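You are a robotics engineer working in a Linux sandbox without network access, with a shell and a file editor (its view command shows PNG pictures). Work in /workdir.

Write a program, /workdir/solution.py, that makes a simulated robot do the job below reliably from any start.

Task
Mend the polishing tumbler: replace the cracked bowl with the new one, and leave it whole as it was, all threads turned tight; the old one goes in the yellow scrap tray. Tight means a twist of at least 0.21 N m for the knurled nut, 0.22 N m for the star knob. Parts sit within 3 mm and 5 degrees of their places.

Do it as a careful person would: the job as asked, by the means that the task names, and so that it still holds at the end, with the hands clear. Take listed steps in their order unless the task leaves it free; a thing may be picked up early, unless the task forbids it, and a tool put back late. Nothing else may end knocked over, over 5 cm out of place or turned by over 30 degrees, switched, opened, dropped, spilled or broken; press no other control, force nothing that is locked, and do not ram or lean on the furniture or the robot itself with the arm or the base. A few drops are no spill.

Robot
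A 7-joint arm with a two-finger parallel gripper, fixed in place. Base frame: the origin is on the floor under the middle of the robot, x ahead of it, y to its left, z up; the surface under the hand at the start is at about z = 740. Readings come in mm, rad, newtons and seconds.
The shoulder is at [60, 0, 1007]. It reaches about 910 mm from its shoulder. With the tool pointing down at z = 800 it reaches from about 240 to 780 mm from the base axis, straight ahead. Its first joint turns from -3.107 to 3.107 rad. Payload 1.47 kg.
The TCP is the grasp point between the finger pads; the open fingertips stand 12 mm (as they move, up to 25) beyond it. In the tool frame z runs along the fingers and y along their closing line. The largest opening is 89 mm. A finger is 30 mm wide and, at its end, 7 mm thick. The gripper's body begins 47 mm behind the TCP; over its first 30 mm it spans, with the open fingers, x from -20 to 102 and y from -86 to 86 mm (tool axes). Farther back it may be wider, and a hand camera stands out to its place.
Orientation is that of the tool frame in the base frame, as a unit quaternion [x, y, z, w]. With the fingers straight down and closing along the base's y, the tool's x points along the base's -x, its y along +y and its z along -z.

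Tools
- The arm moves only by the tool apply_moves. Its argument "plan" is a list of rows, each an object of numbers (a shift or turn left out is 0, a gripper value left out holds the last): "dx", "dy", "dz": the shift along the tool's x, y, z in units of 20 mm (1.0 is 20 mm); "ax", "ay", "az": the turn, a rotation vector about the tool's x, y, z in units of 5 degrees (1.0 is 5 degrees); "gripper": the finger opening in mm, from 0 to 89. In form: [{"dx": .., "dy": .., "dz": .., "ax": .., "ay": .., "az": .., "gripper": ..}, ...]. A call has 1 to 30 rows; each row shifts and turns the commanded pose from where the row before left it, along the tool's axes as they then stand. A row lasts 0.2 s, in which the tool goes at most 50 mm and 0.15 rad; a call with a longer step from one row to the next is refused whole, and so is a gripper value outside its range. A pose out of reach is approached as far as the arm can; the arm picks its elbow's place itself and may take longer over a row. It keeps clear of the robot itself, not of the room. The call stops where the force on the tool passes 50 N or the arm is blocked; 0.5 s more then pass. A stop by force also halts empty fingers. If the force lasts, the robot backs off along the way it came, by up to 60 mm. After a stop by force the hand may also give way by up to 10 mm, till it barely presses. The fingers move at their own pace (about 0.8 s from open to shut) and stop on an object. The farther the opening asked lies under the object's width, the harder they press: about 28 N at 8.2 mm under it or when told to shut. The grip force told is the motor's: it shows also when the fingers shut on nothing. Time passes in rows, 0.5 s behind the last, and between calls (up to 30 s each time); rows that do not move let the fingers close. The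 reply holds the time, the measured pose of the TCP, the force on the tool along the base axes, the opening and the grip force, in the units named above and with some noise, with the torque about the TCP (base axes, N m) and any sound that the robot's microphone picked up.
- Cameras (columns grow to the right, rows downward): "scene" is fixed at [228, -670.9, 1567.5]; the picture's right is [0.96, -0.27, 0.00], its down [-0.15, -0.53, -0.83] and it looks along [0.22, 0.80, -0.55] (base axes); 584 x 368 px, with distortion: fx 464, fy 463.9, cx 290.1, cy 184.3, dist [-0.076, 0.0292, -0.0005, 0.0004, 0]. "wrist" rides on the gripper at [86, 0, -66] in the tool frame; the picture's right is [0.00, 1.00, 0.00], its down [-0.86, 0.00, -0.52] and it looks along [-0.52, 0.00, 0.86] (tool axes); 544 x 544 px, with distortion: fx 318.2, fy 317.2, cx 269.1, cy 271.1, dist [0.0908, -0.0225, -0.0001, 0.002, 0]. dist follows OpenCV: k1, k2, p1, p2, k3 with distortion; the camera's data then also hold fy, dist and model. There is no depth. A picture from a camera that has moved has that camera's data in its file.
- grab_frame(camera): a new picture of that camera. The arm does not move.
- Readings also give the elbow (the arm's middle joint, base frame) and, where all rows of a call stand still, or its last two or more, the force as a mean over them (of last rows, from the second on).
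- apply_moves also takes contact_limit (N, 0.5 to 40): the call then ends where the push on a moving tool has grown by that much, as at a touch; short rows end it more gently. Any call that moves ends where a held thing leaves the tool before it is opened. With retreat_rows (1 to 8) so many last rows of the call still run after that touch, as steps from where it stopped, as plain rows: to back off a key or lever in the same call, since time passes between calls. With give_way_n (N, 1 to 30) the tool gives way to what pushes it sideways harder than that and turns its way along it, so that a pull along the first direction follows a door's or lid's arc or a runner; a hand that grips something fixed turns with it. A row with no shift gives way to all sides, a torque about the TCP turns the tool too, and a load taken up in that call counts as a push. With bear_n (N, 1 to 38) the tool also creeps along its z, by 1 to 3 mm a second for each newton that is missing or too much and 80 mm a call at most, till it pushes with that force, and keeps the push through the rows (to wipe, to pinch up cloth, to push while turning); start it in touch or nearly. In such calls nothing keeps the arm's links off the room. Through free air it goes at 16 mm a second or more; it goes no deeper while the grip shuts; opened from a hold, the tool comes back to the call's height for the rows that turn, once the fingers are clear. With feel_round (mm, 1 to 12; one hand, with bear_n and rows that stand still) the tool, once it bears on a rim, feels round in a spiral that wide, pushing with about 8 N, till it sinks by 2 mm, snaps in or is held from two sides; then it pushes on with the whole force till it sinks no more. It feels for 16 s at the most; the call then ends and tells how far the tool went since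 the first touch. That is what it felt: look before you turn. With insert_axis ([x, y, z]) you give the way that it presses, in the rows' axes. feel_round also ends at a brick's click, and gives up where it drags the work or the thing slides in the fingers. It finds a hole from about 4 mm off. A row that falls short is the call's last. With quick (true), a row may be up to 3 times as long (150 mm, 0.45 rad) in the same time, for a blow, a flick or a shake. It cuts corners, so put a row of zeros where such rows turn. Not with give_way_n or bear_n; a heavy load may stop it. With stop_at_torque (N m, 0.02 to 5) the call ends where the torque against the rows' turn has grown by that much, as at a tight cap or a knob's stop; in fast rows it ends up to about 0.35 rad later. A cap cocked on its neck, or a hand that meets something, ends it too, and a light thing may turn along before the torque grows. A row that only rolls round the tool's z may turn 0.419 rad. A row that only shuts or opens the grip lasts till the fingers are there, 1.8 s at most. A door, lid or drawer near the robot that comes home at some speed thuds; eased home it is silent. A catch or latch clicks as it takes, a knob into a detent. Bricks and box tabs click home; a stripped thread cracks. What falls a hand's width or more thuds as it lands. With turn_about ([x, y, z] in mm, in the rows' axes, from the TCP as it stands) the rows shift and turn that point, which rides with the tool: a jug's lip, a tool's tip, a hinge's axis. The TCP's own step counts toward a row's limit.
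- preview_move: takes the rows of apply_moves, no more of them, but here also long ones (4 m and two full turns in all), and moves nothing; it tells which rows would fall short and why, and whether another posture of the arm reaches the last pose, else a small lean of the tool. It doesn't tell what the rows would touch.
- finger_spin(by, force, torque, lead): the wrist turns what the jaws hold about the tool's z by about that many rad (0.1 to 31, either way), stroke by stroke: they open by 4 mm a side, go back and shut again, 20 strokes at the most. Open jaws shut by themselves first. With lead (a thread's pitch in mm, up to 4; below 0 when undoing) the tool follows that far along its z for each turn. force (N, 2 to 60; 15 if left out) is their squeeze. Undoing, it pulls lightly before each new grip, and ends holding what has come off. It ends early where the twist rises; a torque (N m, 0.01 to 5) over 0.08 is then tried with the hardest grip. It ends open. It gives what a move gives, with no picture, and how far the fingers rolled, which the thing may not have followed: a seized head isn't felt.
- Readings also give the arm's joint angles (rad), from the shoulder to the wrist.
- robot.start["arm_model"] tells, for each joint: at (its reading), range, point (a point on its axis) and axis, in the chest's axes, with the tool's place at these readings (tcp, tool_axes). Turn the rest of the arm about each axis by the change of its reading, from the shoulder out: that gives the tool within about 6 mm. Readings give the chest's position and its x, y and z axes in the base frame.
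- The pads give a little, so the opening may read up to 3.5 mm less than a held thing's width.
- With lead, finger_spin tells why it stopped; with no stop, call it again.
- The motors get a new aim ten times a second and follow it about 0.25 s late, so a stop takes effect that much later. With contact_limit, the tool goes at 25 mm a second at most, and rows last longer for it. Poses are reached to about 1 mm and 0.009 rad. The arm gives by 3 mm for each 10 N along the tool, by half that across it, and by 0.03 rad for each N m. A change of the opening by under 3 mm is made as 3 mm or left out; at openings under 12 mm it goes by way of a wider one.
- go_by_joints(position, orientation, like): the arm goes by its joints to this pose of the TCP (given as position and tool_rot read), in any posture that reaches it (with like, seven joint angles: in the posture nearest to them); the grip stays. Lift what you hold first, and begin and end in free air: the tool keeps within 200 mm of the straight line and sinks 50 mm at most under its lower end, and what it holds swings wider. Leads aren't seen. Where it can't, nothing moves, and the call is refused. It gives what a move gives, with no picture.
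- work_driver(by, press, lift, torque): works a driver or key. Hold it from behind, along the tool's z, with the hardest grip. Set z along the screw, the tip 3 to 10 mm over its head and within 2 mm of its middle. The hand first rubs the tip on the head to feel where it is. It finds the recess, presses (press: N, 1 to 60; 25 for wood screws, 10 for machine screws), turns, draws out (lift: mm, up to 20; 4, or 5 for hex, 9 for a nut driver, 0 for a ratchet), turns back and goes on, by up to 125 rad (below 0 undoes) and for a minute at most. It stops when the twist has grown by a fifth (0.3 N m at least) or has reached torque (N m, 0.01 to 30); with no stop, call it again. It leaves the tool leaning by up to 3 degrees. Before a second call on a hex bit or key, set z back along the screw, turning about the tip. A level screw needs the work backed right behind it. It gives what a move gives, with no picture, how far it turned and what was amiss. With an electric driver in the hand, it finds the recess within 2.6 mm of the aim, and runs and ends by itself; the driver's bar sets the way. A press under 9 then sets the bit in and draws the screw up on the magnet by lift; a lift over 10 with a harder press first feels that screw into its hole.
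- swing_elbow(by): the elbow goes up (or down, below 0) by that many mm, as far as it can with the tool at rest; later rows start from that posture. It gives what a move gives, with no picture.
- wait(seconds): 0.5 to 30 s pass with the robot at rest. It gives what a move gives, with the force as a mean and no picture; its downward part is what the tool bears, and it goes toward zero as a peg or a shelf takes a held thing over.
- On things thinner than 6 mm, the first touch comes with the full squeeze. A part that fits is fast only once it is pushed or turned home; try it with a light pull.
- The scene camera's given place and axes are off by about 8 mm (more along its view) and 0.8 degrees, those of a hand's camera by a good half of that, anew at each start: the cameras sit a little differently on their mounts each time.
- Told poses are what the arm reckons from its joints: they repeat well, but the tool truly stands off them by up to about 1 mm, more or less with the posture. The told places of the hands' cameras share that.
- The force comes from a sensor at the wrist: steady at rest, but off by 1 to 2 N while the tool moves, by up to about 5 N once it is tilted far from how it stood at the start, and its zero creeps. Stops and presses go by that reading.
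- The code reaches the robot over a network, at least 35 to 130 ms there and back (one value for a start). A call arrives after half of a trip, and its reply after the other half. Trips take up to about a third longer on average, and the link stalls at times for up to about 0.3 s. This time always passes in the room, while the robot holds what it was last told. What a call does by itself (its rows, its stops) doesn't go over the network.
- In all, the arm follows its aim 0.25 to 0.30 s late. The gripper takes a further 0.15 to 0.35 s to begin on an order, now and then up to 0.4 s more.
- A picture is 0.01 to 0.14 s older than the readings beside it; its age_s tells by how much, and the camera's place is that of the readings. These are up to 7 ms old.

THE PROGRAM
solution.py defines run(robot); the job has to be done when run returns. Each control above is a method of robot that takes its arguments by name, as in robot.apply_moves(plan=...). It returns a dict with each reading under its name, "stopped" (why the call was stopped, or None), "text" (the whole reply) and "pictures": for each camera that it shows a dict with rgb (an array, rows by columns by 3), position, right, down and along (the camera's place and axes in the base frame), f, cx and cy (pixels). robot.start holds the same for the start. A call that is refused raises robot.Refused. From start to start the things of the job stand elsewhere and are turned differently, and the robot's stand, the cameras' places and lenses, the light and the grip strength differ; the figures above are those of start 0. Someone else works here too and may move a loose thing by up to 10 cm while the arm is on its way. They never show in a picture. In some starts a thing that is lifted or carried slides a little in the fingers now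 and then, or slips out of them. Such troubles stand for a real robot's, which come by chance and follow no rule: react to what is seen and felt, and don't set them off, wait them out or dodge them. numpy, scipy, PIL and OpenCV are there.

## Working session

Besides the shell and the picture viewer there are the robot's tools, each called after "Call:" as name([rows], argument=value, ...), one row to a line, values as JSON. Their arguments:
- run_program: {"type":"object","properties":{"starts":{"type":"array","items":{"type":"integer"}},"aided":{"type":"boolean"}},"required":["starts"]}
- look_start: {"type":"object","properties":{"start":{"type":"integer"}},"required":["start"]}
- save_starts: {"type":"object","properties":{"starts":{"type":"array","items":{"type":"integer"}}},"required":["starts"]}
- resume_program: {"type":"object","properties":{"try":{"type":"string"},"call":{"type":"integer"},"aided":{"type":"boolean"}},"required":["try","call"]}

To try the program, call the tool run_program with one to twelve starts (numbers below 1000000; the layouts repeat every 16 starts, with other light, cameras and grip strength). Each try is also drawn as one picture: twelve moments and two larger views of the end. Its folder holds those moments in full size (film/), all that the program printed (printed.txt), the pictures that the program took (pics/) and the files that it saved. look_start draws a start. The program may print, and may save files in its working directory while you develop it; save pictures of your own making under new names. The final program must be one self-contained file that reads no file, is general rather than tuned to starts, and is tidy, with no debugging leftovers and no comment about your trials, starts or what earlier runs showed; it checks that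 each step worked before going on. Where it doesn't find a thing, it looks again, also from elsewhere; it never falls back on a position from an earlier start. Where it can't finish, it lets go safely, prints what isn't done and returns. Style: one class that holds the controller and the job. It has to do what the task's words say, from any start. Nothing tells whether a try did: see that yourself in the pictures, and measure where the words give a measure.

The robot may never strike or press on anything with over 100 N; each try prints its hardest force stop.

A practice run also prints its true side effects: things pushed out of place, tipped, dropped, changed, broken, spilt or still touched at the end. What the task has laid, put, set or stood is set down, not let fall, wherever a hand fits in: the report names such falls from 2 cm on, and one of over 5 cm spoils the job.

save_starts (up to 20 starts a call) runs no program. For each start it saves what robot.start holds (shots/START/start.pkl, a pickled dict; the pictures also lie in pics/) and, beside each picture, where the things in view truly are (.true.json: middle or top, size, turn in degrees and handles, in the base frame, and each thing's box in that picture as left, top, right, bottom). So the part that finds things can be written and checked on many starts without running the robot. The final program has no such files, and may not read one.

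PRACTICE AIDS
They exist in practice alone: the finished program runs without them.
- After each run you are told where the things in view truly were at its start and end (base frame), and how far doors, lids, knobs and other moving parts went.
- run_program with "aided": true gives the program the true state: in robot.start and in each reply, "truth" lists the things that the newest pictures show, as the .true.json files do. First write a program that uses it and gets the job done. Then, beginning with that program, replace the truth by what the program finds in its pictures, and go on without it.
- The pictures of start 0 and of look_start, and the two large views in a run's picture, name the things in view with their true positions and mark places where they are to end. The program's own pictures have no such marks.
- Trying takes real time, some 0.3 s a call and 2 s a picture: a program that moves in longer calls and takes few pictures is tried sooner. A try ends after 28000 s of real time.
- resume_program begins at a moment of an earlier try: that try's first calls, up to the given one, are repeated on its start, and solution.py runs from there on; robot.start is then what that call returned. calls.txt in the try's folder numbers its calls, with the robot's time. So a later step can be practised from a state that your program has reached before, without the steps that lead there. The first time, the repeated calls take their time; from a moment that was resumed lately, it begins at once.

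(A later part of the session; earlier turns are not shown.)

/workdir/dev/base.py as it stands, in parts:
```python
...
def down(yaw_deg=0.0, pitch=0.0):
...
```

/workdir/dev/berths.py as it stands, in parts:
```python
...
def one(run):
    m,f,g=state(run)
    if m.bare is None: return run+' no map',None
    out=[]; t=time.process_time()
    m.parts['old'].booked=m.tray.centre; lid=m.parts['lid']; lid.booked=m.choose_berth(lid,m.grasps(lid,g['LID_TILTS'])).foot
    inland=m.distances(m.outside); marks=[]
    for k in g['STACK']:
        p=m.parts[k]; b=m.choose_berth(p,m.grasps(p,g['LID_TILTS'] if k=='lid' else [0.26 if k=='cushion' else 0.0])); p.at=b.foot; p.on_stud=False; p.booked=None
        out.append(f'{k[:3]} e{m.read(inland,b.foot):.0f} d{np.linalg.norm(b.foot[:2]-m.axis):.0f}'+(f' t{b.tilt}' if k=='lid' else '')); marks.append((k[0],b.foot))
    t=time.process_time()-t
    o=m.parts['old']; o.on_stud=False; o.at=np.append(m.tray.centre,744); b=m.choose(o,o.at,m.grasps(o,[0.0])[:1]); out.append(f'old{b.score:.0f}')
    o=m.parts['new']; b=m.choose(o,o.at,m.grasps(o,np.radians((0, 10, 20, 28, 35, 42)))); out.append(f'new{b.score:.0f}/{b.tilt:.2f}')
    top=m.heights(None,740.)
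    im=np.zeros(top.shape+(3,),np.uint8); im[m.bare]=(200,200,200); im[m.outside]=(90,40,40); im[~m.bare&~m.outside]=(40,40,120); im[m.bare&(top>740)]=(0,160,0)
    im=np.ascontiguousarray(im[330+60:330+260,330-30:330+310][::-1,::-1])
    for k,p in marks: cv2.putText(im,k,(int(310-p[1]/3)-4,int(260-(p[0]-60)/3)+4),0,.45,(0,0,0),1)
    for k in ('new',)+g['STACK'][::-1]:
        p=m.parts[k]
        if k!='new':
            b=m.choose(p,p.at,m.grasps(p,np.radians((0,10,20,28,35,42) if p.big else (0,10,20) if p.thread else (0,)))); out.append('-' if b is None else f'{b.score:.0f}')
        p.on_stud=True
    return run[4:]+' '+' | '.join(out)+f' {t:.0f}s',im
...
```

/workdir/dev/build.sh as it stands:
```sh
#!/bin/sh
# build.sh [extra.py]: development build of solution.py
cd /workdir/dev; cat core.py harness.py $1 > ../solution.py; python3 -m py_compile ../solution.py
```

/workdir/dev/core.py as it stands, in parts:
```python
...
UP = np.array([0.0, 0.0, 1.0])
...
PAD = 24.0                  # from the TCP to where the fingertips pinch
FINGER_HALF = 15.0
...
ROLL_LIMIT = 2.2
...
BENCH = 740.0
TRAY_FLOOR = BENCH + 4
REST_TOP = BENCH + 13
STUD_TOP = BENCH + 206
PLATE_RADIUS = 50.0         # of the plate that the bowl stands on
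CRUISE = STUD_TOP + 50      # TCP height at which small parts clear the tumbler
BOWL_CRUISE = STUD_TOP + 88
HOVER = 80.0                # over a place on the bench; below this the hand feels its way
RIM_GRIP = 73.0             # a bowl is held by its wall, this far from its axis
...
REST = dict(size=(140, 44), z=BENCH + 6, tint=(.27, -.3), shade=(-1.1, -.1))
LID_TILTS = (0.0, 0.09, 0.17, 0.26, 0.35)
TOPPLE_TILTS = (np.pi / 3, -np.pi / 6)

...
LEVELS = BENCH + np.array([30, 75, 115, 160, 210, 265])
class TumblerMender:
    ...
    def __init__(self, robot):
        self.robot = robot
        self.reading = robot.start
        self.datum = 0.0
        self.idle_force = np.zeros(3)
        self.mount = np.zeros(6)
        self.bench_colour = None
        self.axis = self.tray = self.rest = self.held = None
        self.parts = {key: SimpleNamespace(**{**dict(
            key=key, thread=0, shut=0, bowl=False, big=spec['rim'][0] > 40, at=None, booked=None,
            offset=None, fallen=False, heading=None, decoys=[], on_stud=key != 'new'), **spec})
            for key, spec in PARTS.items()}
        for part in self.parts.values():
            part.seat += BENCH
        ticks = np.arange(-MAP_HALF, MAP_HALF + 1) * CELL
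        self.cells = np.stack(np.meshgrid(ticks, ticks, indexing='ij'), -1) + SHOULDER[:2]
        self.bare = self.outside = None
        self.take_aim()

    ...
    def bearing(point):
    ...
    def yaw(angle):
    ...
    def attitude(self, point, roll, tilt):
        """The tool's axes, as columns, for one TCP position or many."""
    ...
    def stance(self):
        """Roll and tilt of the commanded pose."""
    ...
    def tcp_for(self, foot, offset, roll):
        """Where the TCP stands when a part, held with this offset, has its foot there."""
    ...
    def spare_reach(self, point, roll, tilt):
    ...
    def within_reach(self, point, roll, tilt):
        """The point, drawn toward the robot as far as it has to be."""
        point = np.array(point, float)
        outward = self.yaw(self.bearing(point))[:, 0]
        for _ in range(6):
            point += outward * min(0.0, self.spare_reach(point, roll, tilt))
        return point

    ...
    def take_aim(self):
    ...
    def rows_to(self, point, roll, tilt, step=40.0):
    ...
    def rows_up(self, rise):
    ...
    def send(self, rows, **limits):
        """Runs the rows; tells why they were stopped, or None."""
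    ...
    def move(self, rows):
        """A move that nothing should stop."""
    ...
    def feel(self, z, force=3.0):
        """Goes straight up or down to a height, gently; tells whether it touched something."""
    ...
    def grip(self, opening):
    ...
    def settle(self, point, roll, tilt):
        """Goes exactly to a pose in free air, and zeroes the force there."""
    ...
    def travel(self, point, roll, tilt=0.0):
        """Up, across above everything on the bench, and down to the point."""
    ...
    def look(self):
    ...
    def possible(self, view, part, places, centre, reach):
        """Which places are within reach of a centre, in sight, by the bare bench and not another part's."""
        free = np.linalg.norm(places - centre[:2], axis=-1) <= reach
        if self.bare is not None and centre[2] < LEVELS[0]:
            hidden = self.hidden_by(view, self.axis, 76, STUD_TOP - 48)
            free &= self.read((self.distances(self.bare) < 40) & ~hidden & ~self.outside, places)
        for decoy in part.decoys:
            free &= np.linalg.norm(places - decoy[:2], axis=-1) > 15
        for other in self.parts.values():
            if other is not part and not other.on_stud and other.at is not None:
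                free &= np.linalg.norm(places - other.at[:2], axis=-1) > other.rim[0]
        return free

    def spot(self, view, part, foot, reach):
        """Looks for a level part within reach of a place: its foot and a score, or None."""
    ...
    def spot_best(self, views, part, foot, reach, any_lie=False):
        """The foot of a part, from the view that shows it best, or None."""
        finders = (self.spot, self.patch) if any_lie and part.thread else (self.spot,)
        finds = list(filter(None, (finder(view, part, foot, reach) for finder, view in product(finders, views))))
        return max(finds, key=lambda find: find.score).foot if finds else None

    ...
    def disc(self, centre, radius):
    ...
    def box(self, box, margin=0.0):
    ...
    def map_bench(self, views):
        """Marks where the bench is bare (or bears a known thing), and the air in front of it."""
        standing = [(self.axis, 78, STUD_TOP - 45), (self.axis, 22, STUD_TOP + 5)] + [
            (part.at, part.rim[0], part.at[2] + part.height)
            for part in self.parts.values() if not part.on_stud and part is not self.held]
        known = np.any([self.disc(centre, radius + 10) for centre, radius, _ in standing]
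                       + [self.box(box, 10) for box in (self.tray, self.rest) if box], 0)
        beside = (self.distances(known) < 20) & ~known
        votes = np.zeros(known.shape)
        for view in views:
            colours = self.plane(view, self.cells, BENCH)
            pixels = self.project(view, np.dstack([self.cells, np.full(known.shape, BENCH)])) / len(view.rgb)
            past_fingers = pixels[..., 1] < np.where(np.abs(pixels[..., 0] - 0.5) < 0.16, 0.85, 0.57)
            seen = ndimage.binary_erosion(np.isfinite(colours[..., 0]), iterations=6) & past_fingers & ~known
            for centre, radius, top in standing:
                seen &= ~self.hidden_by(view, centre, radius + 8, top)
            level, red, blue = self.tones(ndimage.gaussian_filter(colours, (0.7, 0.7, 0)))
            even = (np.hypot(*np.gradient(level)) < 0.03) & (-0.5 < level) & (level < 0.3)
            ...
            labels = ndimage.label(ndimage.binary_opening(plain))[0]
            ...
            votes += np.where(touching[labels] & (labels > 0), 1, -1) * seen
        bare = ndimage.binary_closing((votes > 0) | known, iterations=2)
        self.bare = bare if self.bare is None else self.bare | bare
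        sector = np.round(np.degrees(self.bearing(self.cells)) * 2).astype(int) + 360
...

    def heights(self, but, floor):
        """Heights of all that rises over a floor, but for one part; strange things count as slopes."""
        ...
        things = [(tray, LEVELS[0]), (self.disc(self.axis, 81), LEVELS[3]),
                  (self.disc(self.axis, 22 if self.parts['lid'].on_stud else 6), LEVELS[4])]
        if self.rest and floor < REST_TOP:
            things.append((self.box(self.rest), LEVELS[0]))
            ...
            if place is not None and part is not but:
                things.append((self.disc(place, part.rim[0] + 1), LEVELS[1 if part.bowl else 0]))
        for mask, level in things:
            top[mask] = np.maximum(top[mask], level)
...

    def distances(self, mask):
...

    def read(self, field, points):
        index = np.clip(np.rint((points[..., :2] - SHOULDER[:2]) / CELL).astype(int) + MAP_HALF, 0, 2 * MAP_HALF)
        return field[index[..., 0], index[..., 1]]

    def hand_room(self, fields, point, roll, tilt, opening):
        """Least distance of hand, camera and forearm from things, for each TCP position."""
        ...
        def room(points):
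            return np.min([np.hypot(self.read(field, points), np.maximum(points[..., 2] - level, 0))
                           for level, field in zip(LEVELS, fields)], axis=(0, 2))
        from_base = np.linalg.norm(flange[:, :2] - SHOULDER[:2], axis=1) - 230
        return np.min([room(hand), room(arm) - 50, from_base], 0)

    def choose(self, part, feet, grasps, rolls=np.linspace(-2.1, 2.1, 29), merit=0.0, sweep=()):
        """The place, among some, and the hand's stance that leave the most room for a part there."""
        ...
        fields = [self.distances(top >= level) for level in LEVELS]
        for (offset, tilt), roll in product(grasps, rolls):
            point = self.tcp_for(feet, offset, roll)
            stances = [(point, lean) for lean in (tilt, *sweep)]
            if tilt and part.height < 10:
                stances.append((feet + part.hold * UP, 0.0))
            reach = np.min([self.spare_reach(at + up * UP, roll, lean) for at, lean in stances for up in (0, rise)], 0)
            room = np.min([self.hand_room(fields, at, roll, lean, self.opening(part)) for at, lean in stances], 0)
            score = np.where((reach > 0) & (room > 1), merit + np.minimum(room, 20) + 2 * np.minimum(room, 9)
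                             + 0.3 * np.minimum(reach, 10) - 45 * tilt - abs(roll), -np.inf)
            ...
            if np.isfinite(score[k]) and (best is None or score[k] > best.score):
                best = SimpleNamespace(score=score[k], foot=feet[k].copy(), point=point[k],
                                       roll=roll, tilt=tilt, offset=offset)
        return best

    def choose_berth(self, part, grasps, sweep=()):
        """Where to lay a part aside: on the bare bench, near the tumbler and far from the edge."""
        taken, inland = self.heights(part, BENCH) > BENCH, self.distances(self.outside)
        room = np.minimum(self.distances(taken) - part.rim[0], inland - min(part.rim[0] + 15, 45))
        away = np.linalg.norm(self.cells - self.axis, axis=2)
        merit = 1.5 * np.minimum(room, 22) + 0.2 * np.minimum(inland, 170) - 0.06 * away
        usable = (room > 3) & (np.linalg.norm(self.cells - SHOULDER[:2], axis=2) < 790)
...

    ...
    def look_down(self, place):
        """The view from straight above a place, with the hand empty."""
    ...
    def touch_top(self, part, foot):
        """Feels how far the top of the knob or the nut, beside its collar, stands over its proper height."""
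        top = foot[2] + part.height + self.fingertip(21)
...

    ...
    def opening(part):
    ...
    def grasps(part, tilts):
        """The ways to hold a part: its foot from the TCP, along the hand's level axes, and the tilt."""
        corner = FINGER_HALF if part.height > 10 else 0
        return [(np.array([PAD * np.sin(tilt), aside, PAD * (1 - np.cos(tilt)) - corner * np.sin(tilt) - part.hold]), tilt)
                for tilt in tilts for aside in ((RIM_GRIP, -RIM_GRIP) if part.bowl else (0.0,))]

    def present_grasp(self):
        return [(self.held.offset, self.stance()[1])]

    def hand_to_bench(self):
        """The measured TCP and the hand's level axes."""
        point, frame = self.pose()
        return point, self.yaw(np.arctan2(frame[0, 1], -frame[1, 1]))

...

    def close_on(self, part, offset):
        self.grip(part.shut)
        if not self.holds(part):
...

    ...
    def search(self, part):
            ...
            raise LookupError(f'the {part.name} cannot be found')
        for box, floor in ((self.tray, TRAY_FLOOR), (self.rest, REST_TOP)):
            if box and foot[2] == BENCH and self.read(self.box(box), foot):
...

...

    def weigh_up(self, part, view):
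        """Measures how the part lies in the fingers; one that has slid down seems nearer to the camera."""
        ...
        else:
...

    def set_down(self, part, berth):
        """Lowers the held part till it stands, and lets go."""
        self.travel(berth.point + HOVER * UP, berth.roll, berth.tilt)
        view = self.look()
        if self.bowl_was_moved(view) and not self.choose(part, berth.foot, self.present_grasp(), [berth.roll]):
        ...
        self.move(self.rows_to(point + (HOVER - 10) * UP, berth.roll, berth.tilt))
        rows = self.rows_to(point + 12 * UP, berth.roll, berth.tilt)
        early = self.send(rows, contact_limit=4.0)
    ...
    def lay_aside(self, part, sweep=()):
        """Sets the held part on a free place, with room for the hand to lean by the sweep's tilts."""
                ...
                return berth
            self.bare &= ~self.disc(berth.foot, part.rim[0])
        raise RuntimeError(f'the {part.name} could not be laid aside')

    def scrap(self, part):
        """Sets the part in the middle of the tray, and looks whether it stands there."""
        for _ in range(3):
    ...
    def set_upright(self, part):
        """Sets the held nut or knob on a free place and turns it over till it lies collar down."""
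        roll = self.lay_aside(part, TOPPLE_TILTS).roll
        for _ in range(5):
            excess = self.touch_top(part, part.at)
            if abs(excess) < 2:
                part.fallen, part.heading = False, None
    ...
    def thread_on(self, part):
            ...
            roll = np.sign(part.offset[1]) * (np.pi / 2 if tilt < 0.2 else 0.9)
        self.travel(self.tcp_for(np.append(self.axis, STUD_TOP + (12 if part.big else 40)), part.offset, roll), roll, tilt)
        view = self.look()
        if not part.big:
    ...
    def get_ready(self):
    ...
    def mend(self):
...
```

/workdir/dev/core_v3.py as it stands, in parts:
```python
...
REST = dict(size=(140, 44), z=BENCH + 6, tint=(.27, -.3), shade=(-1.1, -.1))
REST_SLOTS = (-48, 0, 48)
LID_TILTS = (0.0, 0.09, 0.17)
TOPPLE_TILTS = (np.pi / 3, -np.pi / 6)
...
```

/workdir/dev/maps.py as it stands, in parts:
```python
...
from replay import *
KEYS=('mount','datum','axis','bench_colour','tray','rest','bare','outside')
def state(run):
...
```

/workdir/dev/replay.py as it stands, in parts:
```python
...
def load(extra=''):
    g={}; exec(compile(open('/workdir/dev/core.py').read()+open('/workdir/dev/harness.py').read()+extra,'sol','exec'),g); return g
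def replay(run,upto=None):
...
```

View /tmp/a.png

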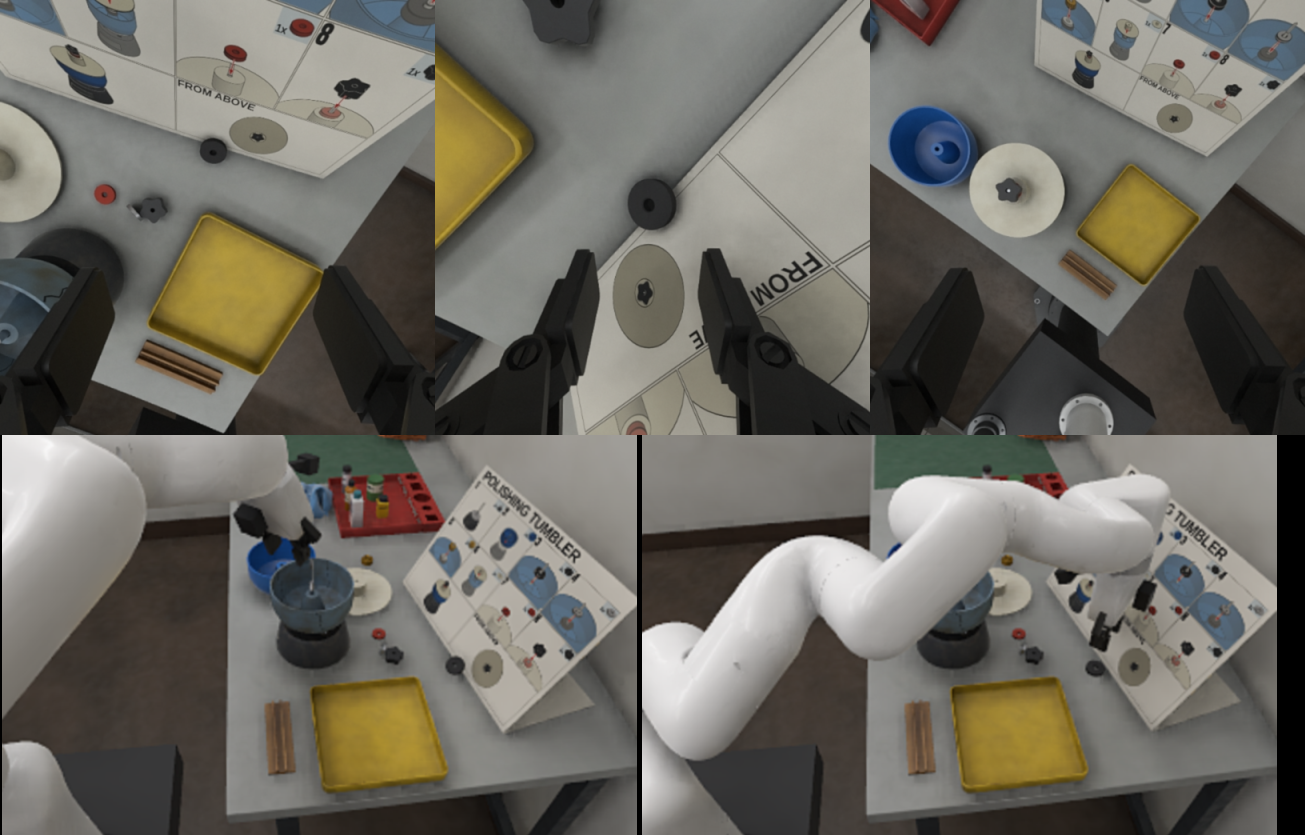

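```bash
cd /workdir/dev; cat > /tmp/p5.py <<'EOF'
s=open('/workdir/dev/core.py').read()
def sub(a,b):
    global s
    assert s.count(a)==1,(s.count(a),a)
    s=s.replace(a,b)
def between(a,b,new):
    global s
    assert s.count(a)==1,(s.count(a),a)
    i=s.index(a); j=s.index(b,i); s=s[:i]+new+s[j:]
sub("LID_TILTS =","REST_SLOTS = (-48, 0, 48)\nLID_TILTS =")
sub("TOPPLE_TILTS = (","PICK_TILTS = np.radians((0, 10, 20, 28, 35, 42))\nTOPPLE_TILTS = (")
sub("decoys=[], on_stud","decoys=[], tried=[], on_stud")
sub("        self.bare = self.outside = None\n","        self.votes = np.zeros(self.cells.shape[:2])\n        self.bare = self.outside = None\n")
# map
sub("""        standing = [(self.axis, 78, STUD_TOP - 45), (self.axis, 22, STUD_TOP + 5)] + [
            (part.at, part.rim[0], part.at[2] + part.height)
            for part in self.parts.values() if not part.on_stud and part is not self.held]
""","""        standing = [(self.axis, 78, STUD_TOP - 45), (self.axis, 22, STUD_TOP + 5)] + [
            (part.at, part.rim[0], part.at[2] + part.height)
            for part in self.parts.values() if not part.on_stud and not part.fallen]
""")
sub("""        bare = ndimage.binary_closing((votes > 0) | known, iterations=2)
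""","""        self.votes = np.where(self.votes == 0, votes, self.votes)
        bare = ndimage.binary_closing((self.votes > 0) | known, iterations=2)
""")
sub("""                  (self.disc(self.axis, 22 if self.parts['lid'].on_stud else 6), LEVELS[4])]
""","""                  (self.disc(self.axis, BOSS if self.parts['lid'].on_stud else 10), LEVELS[4])]
""")
sub("""                things.append((self.disc(place, part.rim[0] + 1), LEVELS[1 if part.bowl else 0]))
""","""                radius = BOSS if part.key == 'lid' and floor > TRAY_FLOOR else part.rim[0] + 1
                things.append((self.disc(place, radius), LEVELS[1 if part.bowl else 0]))
""")
sub("(self.axis, 22, STUD_TOP + 5)]","(self.axis, BOSS, STUD_TOP + 5)]")
sub("CRUISE = STUD_TOP + 50 ","BOSS = 22.0                 # radius of the lid's handle\nCRUISE = STUD_TOP + 50 ")
sub("""    def read(self, field, points):
""","""    def clearances(self, but, floor):
        \"\"\"For each level, the distance from what rises to it (below 0 inside it).\"\"\"
        top = self.heights(but, floor)
        return [self.distances(top >= level) - self.distances(top < level) for level in LEVELS]

    def read(self, field, points):
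""")
sub("""            return np.min([np.hypot(self.read(field, points), np.maximum(points[..., 2] - level, 0))
                           for level, field in zip(LEVELS, fields)], axis=(0, 2))
""","""            beside = np.array([self.read(field, points) for field in fields])
            above = points[..., 2] - LEVELS[:, None, None]
            apart = np.hypot(np.maximum(beside, 0), np.maximum(above, 0))
            return np.where(apart > 0, apart, np.maximum(beside, above)).min((0, 2))
""")
between("    def choose(self, part,","        for (offset, tilt), roll in product","""    def choose(self, part, feet, grasps, rolls=np.linspace(-2.1, 2.1, 29), merit=0.0, sweep=(), least=1.0):
        \"\"\"The place, among some, and the hand's stance that leave the most room for a part there.\"\"\"
        feet, best, rise = np.atleast_2d(feet), None, 170 if part.key == 'lid' else 20
        fields = self.clearances(part, feet[0, 2])
""")
sub("            if tilt and part.height < 10:\n","            if tilt and part is self.held and not part.big:\n")
sub("(reach > 0) & (room > 1)","(reach > 0) & (room > least)")
between('        """Where to lay a part aside: on the bare','        taken, inland =','''        """Where to lay a part aside: a washer on the rest if it can be, else far from the bench's edge."""
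        if self.rest and part.height < 10 and not sweep:
            taken = self.heights(part, REST_TOP) > BENCH
            feet = np.array([[*(self.rest.centre + slot * self.rest.along), REST_TOP] for slot in REST_SLOTS])
            feet = feet[self.read(self.distances(taken), feet) > part.rim[0] + 6]
            berth = len(feet) and self.choose(part, feet, grasps, merit=0.2 * self.read(self.distances(self.outside), feet))
            if berth:
                return berth
''')
sub("""            self.bare &= ~self.disc(berth.foot, part.rim[0])
""","""            self.bare &= ~self.disc(berth.foot, part.rim[0])
            if berth.foot[2] > BENCH:
                self.bare &= ~self.box(self.rest)
                self.rest = None
""")
sub("> other.rim[0]\n        return free","> (\n                    BOSS if other.key == 'lid' else other.rim[0])\n        return free")
sub("if any_lie and part.thread else","if any_lie and not part.big else")
# grasps
between("""        \"\"\"The ways to hold a part: its foot""","    def present_grasp",'''        """The ways to hold a part: its foot from the TCP, along the hand's level axes, and the tilt.

        A leaning finger keeps its lower corner off the floor, and takes a low part near that corner.
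        """
        ways = []
        for tilt, aside in product(tilts, (RIM_GRIP, -RIM_GRIP) if part.bowl else (0.0,)):
            dip = 0.0 if part.on_stud and not part.big else FINGER_HALF * np.sin(tilt)
            back = max(dip - part.height / 4, 0) / max(np.tan(tilt), 0.01)
            ways.append((np.array([PAD * np.sin(tilt) - back, aside, PAD * (1 - np.cos(tilt)) - dip - part.hold]), tilt))
        return ways

''')
sub("""    def close_on(self, part, offset):
""",'''    def carry(self, point, roll, tilt):
        """Takes the held part to a point; a small one goes no higher than it takes to clear things."""
        if self.held.big:
            return self.travel(point, roll, tilt)
        start, goal = np.array([*self.point[:2], *self.stance()]), np.array([*point[:2], roll, tilt])
        way = np.linspace(start, goal, int(max(np.hypot(*(goal - start)[:2]) / 22, abs(goal - start)[2] / 0.2)) + 2)
        fields, levels = self.clearances(self.held, BENCH), np.arange(CRUISE, BENCH + HOVER + 25, -5)
        lowest = []
        for x, y, *stance in way:
            room = self.hand_room(fields, np.array([(x, y, z) for z in levels]), *stance, self.held.width)
            lowest.append(levels[max(np.cumprod(room > 18).sum() - 1, 0)])
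        lowest = ndimage.maximum_filter1d(lowest, 3)
        lowest = np.minimum(np.maximum.accumulate(lowest), np.maximum.accumulate(lowest[::-1])[::-1])
        rows = []
        for (x, y, *stance), z in zip(way, lowest):
            rows += self.rows_to([x, y, z], *stance)
        return self.move(rows + self.rows_to(point, roll, tilt))

    def close_on(self, part, offset):
''')
sub("        self.travel(berth.point + HOVER * UP, berth.roll, berth.tilt)\n","        self.carry(berth.point + HOVER * UP, berth.roll, berth.tilt)\n")
sub("""        self.travel(self.tcp_for(np.append(self.axis, STUD_TOP + (12 if part.big else 40)), part.offset, roll), roll, tilt)
""","""        hover = np.append(self.axis, STUD_TOP + (12 if part.big else 40))
        self.carry(self.tcp_for(hover, part.offset, roll), roll, tilt)
""")
# search
between("        for box, floor in ((self.tray, TRAY_FLOOR)","    def weigh_up",'''        floors = [(self.box(box), z) for box, z in ((self.tray, TRAY_FLOOR), (self.rest, REST_TOP)) if box]
        if not lid.on_stud and not part.big:
            floors.append((self.disc(lid.at, lid.rim[0]), BENCH + lid.face[2]))
        foot[2] = max([foot[2]] + [z for mask, z in floors if self.read(mask, foot)])
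        view = self.look_down(foot)
        found = self.spot(view, part, foot, 25)
        patch = None if part.big else self.patch(view, part, foot, 25)
        if patch and (part.thread or not found):
            found = patch
        if not found:
            part.decoys.append(foot)
            raise LookupError(f'what looked like the {part.name} is something else')
        part.at, part.heading, part.fallen = found.foot, getattr(found, 'heading', None), not part.big
        self.map_bench([view])

    def hover_over(self, part):
        """Brings the open hand over a loose part, where it is seen again; gives the grasp."""
        tilts = PICK_TILTS if part.big or part.fallen else (0.0,)
        rolls = np.linspace(-2.1, 2.1, 29)
        if part.heading is not None:
            rolls = self.bearing(part.at) - part.heading + np.pi * np.arange(-2, 3)
        rolls = rolls[np.abs(rolls) < ROLL_LIMIT]
        rolls = [roll for roll in rolls if all(abs(roll - other) > 0.4 for other in part.tried)] or rolls
        self.grip(self.opening(part))
        for _ in range(3):
            grasp = self.choose(part, part.at, self.grasps(part, tilts), rolls, least=-18)
            if not grasp:
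                raise RuntimeError(f'the {part.name} is out of reach')
            self.travel(grasp.point + (HOVER * UP if grasp.room > 8 else (CRUISE - grasp.point[2]) * UP),
                        grasp.roll, grasp.tilt)
            if grasp.room <= 8:
                self.approach(part, grasp, grasp.point + HOVER * UP)
            if part.heading is not None:
                return grasp
            found = self.spot(self.look(), part, part.at, 30)
            if not found:
                break
            moved, part.at = np.linalg.norm(found.foot - part.at), found.foot
            if moved < 6:
                return grasp
        raise LookupError(f'the {part.name} is not where it was')

    def approach(self, part, grasp, point, short=0.0):
        """Goes gently toward a loose part; a touch may leave the hand that much short of the point."""
        if self.send(self.rows_to(point, grasp.roll, grasp.tilt), contact_limit=4.0) and self.point[2] > point[2] + short:
            part.tried.append(grasp.roll)
            self.feel(self.point[2] + 30, 8.0)
            raise LookupError(f'the hand was stopped on its way to the {part.name}')

    def pick_up(self, part):
        """Takes a part that lies loose."""
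        grasp = self.hover_over(part)
        point = self.tcp_for(part.at, grasp.offset, grasp.roll)
        self.settle(point + (HOVER - 2) * UP, grasp.roll, grasp.tilt)
        self.approach(part, grasp, point, 14 if part.fallen else 2)
        self.close_on(part, grasp.offset)
        part.tried.clear()
        self.move(self.rows_up(15))

''')
sub("""foot=feet[k].copy(), point=point[k],
""","""foot=feet[k].copy(), point=point[k], room=room[k],
""")
sub('''        """Sets the held nut or knob on a free place and turns it over till it lies collar down."""
        roll = self.lay_aside(part, TOPPLE_TILTS).roll
''','''        """Sets the held part on a free place and turns it over till it lies flat, and any collar down."""
        flat = not part.thread and part.heading is None
        roll = self.lay_aside(part, () if flat else TOPPLE_TILTS).roll
''')
sub("""            excess = self.touch_top(part, part.at)
""","""            excess = 0.0 if flat else self.touch_top(part, part.at)
""")
sub('''"""Feels how far the top of the knob or the nut, beside its collar, stands over its proper height."""''','''"""Feels how far the top of a small part, beside its collar, stands over its proper height."""''')
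open('/workdir/dev/core.py','w').write(s)
EOF
python3 /tmp/p5.py; rm /tmp/state_*; sed -i "s/'bare','outside')/'bare','outside','votes')/" maps.py; sed -i "s/p.at=b.foot; p.on_stud=False/p.at=b.foot; p.on_stud=False/; s/(0,10,20) if p.thread else (0,)/(0,)/" berths.py; python3 berths.py; grep -n "def touch_top" -A12 core.py
```

```text
start32 kno e315 d150 | fib e84 d215 | lid e57 d172 t0.0 | nut e279 d168 | ste e84 d256 | cus e79 d299 | old41 | new41/0.00 | 40 | 40 | 39 | 40 | 41 | 31 2s
start33 kno e243 d165 | fib e84 d251 | lid e105 d181 t0.0 | nut e129 d168 | ste e78 d320 | cus e84 d284 | old41 | new41/0.00 | 37 | 40 | 39 | 41 | 41 | 39 2s
start34 kno e108 d334 | fib e87 d200 | lid e294 d164 t0.17 | nut e63 d167 | ste e75 d289 | cus e87 d244 | old41 | new39/0.00 | 34 | 40 | 40 | 24 | 40 | 39 2s
start35 kno e208 d184 | fib e84 d206 | lid e292 d181 t0.0 | nut e258 d231 | ste e75 d253 | cus e84 d158 | old41 | new41/0.00 | 37 | 40 | 41 | 41 | 41 | 41 3s
start36 kno e264 d168 | fib e87 d168 | lid e312 d176 t0.0 | nut e227 d181 | ste e75 d261 | cus e87 d214 | old41 | new41/0.00 | 31 | 34 | 40 | 41 | 34 | 41 2s
start37 kno e281 d150 | fib e87 d222 | lid e102 d370 t0.26 | nut e51 d155 | ste e87 d178 | cus e75 d267 | old41 | new25/0.35 | 40 | 38 | 31 | 25 | 41 | 30 2s
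start38 kno e351 d149 | fib e87 d257 | lid e69 d178 t0.0 | nut e270 d158 | ste e87 d220 | cus e75 d298 | old41 | new41/0.00 | 40 | 40 | 32 | 41 | 41 | 29 2s
start39 kno e282 d161 | fib e84 d227 | lid e282 d199 t0.26 | nut e330 d164 | ste e84 d183 | cus e76 d272 | old41 | new41/0.00 | 40 | 39 | 35 | 25 | 41 | 40 2s
start40 kno e255 d176 | fib e86 d193 | lid e300 d178 t0.0 | nut e314 d226 | ste e75 d241 | cus e87 d146 | old41 | new41/0.00 | 27 | 40 | 28 | 41 | 41 | 41 2s
start41 kno e111 d169 | fib e84 d273 | lid e87 d183 t0.0 | nut e51 d224 | ste e84 d239 | cus e75 d311 | old41 | new41/0.00 | 40 | 40 | 38 | 41 | 41 | 40 2s
start42 kno e195 d263 | fib e86 d206 | lid e322 d178 t0.17 | nut e72 d171 | ste e84 d162 | cus e78 d252 | old41 | new25/0.35 | 38 | 37 | 41 | 32 | 39 | 33 2s
start43 kno e168 d334 | fib e84 d203 | lid e290 d186 t0.09 | nut e240 d284 | ste e75 d251 | cus e85 d155 | old41 | new17/0.49 | 34 | 40 | 31 | 33 | 41 | 40 2s
start29 kno e219 d280 | fib e84 d173 | lid e306 d180 t0.0 | nut e137 d178 | ste e78 d267 | cus e84 d220 | old41 | new39/0.00 | 29 | 37 | 40 | 41 | 39 | 36 2s
start30 kno e330 d162 | fib e84 d182 | lid e76 d185 t0.0 | nut e289 d170 | ste e75 d269 | cus e84 d225 | old41 | new40/0.00 | 33 | 40 | 41 | 41 | 40 | 41 2s
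703:    def touch_top(self, part, foot):
704-        """Feels how far the top of a small part, beside its collar, stands over its proper height."""
705-        top = foot[2] + part.height + self.fingertip(21)
706-        self.move(self.rows_to([*foot[:2], top + 20], self.stance()[0], 0.0) + [dict(gripper=21.0)])
707-        touched = self.feel(top - 12)
708-        error = self.point[2] - top + 0.3
709-        self.move(self.rows_up(top + 25 - self.point[2]))
710-        if not touched:
711-            raise LookupError(f'the {part.name} was not felt')
712-        return error
713-
714-    # ------------------------------------------------------------------ handling
715-
```

View /tmp/a.png

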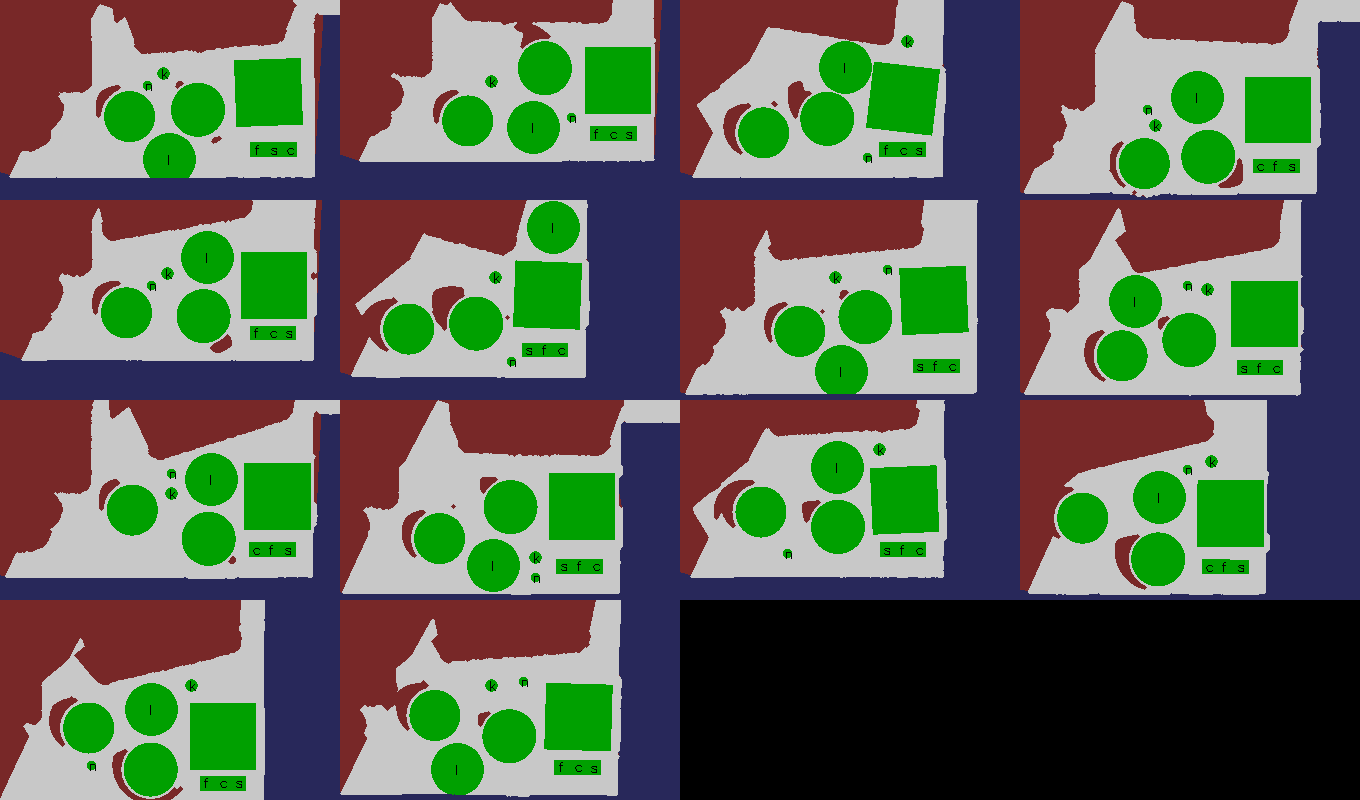

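```bash
cd /workdir/dev; cat > /tmp/sub.py <<'EOF'
s=open('/workdir/dev/core.py').read()
def sub(a,b):
    global s
    assert s.count(a)==1,(s.count(a),a)
    s=s.replace(a,b)
def between(a,b,new):
    global s
    assert s.count(a)==1,(s.count(a),a)
    i=s.index(a); j=s.index(b,i); s=s[:i]+new+s[j:]
def save(): open('/workdir/dev/core.py','w').write(s)
EOF
cat > /tmp/p6.py <<'EOF'
exec(open('/tmp/sub.py').read())
sub("np.minimum(inland, 170)","np.minimum(inland, 90 if part.big else 170)")
sub(", merit=0.2 * self.read(self.distances(self.outside), feet))",")")
sub("part.height < 10 and not sweep:","part.height < 10 and not part.fallen:")
sub("""        self.move(self.rows_to([*foot[:2], top + 20], self.stance()[0], 0.0) + [dict(gripper=21.0)])
""","""        clear = top + max(20, 2 * part.rim[0] + 6 - part.height)
        self.move(self.rows_to([*foot[:2], clear], self.stance()[0], 0.0) + [dict(gripper=21.0)])
""")
sub("self.move(self.rows_up(top + 25 - self.point[2]))","self.move(self.rows_up(clear + 5 - self.point[2]))")
sub("""        outward = self.yaw(self.bearing(point))[:, 0]
        for _ in range(6):
            point += outward * min(0.0, self.spare_reach(point, roll, tilt))
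""","""        outward = self.yaw(self.bearing(point))[..., 0]
        for _ in range(6):
            point += outward * np.minimum(0.0, self.spare_reach(point, roll, tilt))[..., None]
""")
sub("""            room = self.hand_room(fields, np.array([(x, y, z) for z in levels]), *stance, self.held.width)
""","""            column = self.within_reach([(x, y, z) for z in levels], *stance)
            room = self.hand_room(fields, column, *stance, self.held.width)
""")
sub("14 if part.fallen else 2","13 if part.fallen else 2")
sub("rows = self.rows_to(point + 12 * UP, berth.roll, berth.tilt)","rows = self.rows_to(point + 15 * UP, berth.roll, berth.tilt)")
sub("""            self.travel(grasp.point + (HOVER * UP if grasp.room > 8 else (CRUISE - grasp.point[2]) * UP),
                        grasp.roll, grasp.tilt)
            if grasp.room <= 8:
                self.approach(part, grasp, grasp.point + HOVER * UP)
""","""            hover = grasp.point + HOVER * UP
            if grasp.room > 8:
                self.travel(hover, grasp.roll, grasp.tilt)
            else:
                self.travel([*hover[:2], max(hover[2], CRUISE)], grasp.roll, grasp.tilt)
                self.approach(part, grasp, hover)
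""")
save()
EOF
python3 /tmp/p6.py; cat > carries.py <<'EOF'
from maps import *
import time
from PIL import Image, ImageDraw
im=Image.new('RGB',(1300,660),'white'); dr=ImageDraw.Draw(im)
for n,run in enumerate([f'020_start{k}' for k in (32,34,35,37,39,42)]):
    m,f,g=state(run); m.parts['old'].booked=m.tray.centre
    lid=m.parts['lid']; lid.booked=m.choose_berth(lid,m.grasps(lid,g['LID_TILTS'])).foot
    ox,oy=(n%3)*430+10,(n//3)*330+300
    dr.rectangle([ox,oy-160,ox+78,oy],outline='gray'); dr.line([ox,oy,ox,oy-206],fill='black',width=3); dr.line([ox,oy,ox+400,oy],fill='black')
    for k,c in zip(g['STACK'],('black','red','gray','orange','blue','green')):
        p=m.parts[k]; tilt=0.26 if k=='cushion' else 0.0; gr=m.grasps(p,g['LID_TILTS'] if k=='lid' else [tilt]); m.held=p; p.on_stud=False; p.at=np.append(m.axis,740); p.booked=None
        b=m.choose_berth(p,gr); p.offset=b.offset
        if k!='lid':
            m.point=np.append(m.axis,980.); m.frame=m.attitude(m.point,-2.2 if p.thread else 0.0,tilt)
            pts=[m.point]; rows0=m.rows
            def rows(point,frame=None): pts.append(point); return rows0(point,frame)
            m.rows=rows; out=[]; m.move=out.append; t=time.process_time()
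            m.carry(b.point+80*g['UP'],b.roll,b.tilt); del m.rows
            print(run,k,len(out[0]),f'{time.process_time()-t:.2f}',end='; ')
            xy=[(ox+np.linalg.norm(q[:2]-m.axis),oy-(q[2]-26-740)) for q in pts]; dr.line(xy,fill=c)
        p.at=b.foot; m.held=None
    print()
im.save('/tmp/a.png')
EOF
python3 carries.py
```

```text
020_start32 knob 23 0.15; 020_start32 fibre 14 0.16; 020_start32 nut 38 0.17; 020_start32 steel 19 0.17; 020_start32 cushion 17 0.17; 
020_start34 knob 20 0.15; 020_start34 fibre 14 0.15; 020_start34 nut 35 0.17; 020_start34 steel 19 0.18; 020_start34 cushion 17 0.19; 
020_start35 knob 38 0.14; 020_start35 fibre 14 0.14; 020_start35 nut 28 0.15; 020_start35 steel 16 0.16; 020_start35 cushion 20 0.16; 
020_start37 knob 44 0.16; 020_start37 fibre 15 0.15; 020_start37 nut 19 0.17; 020_start37 steel 17 0.18; 020_start37 cushion 24 0.19; 
020_start39 knob 41 0.15; 020_start39 fibre 14 0.14; 020_start39 nut 20 0.15; 020_start39 steel 17 0.16; 020_start39 cushion 24 0.17; 
020_start42 knob 16 0.15; 020_start42 fibre 22 0.16; 020_start42 nut 13 0.16; 020_start42 steel 22 0.18; 020_start42 cushion 15 0.19; 
```

View /tmp/a.png

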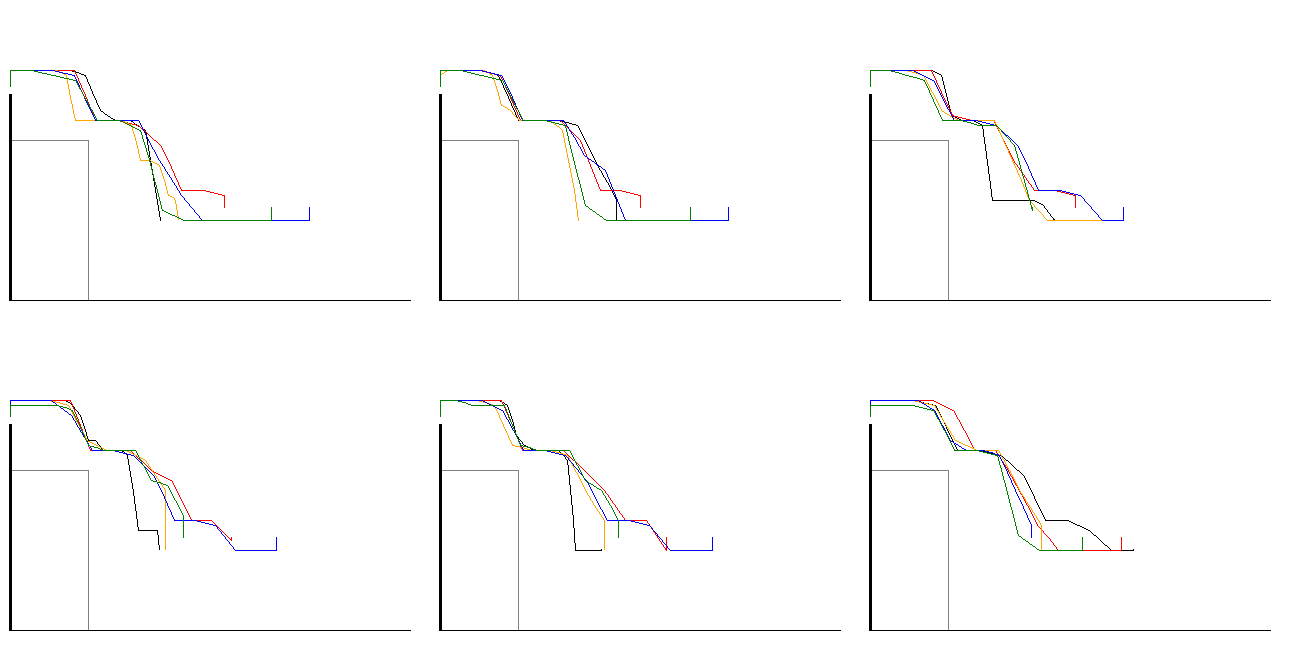

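```bash
cd /workdir/dev; sed -i 's|abs(goal - start)\[2\] / 0.2))|abs(goal - start)[2] / 0.22))|' core.py; cat > x_chaos.py <<'EOF'

def job(m):
    """practice only: opens the fingers at random points of carries"""
    import os,re
    spy=m.robot
    names=dict(knob='star knob',fibre='red fibre washer',nut='knurled nut',steel='thick steel washer',cushion='rubber cushion',lid='tumbler lid',old='cracked bowl',new='new bowl')
    m.get_ready()
    rng=np.random.default_rng(int(m.axis[0]*1000+m.axis[1]*10))
    back=rng.random()<0.5
    plan=set()
    for k in m.parts:
        if rng.random()<(0.3 if m.parts[k].big else 0.6): plan.add(k)
    phase=[False]; send0=m.send; transfer0=m.transfer; search0=m.search
    def transfer(part,deliver):
        phase[0]=deliver.__name__=='put_on'
        if phase[0] and not back and part.key!='new': raise RuntimeError('enough')
        return transfer0(part,deliver)
    def send(rows,**limits):
        p=m.held
        if p and not limits and len(rows)>=8 and p.key in plan and (phase[0]==back or p.bowl):
            plan.discard(p.key); k=int(rng.integers(0,len(rows)-2))
            rows=[dict(r) for r in rows[:k+3]]; rows[k]['gripper']=float(m.opening(p))
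            for first in range(0,len(rows),30): m.reading=spy.apply_moves(plan=rows[first:first+30])
            m.take_aim()
            print(f'DROP {p.key} #{len(spy.calls)} d{np.linalg.norm(m.point[:2]-m.axis):.0f} z{m.point[2]:.0f}')
            return 'dropped'
        return send0(rows,**limits)
    m.send=send; m.transfer=transfer
    m.get_ready=lambda:None
    m.mend()
EOF
./build.sh x_chaos.py
```

```text
(no output)
```

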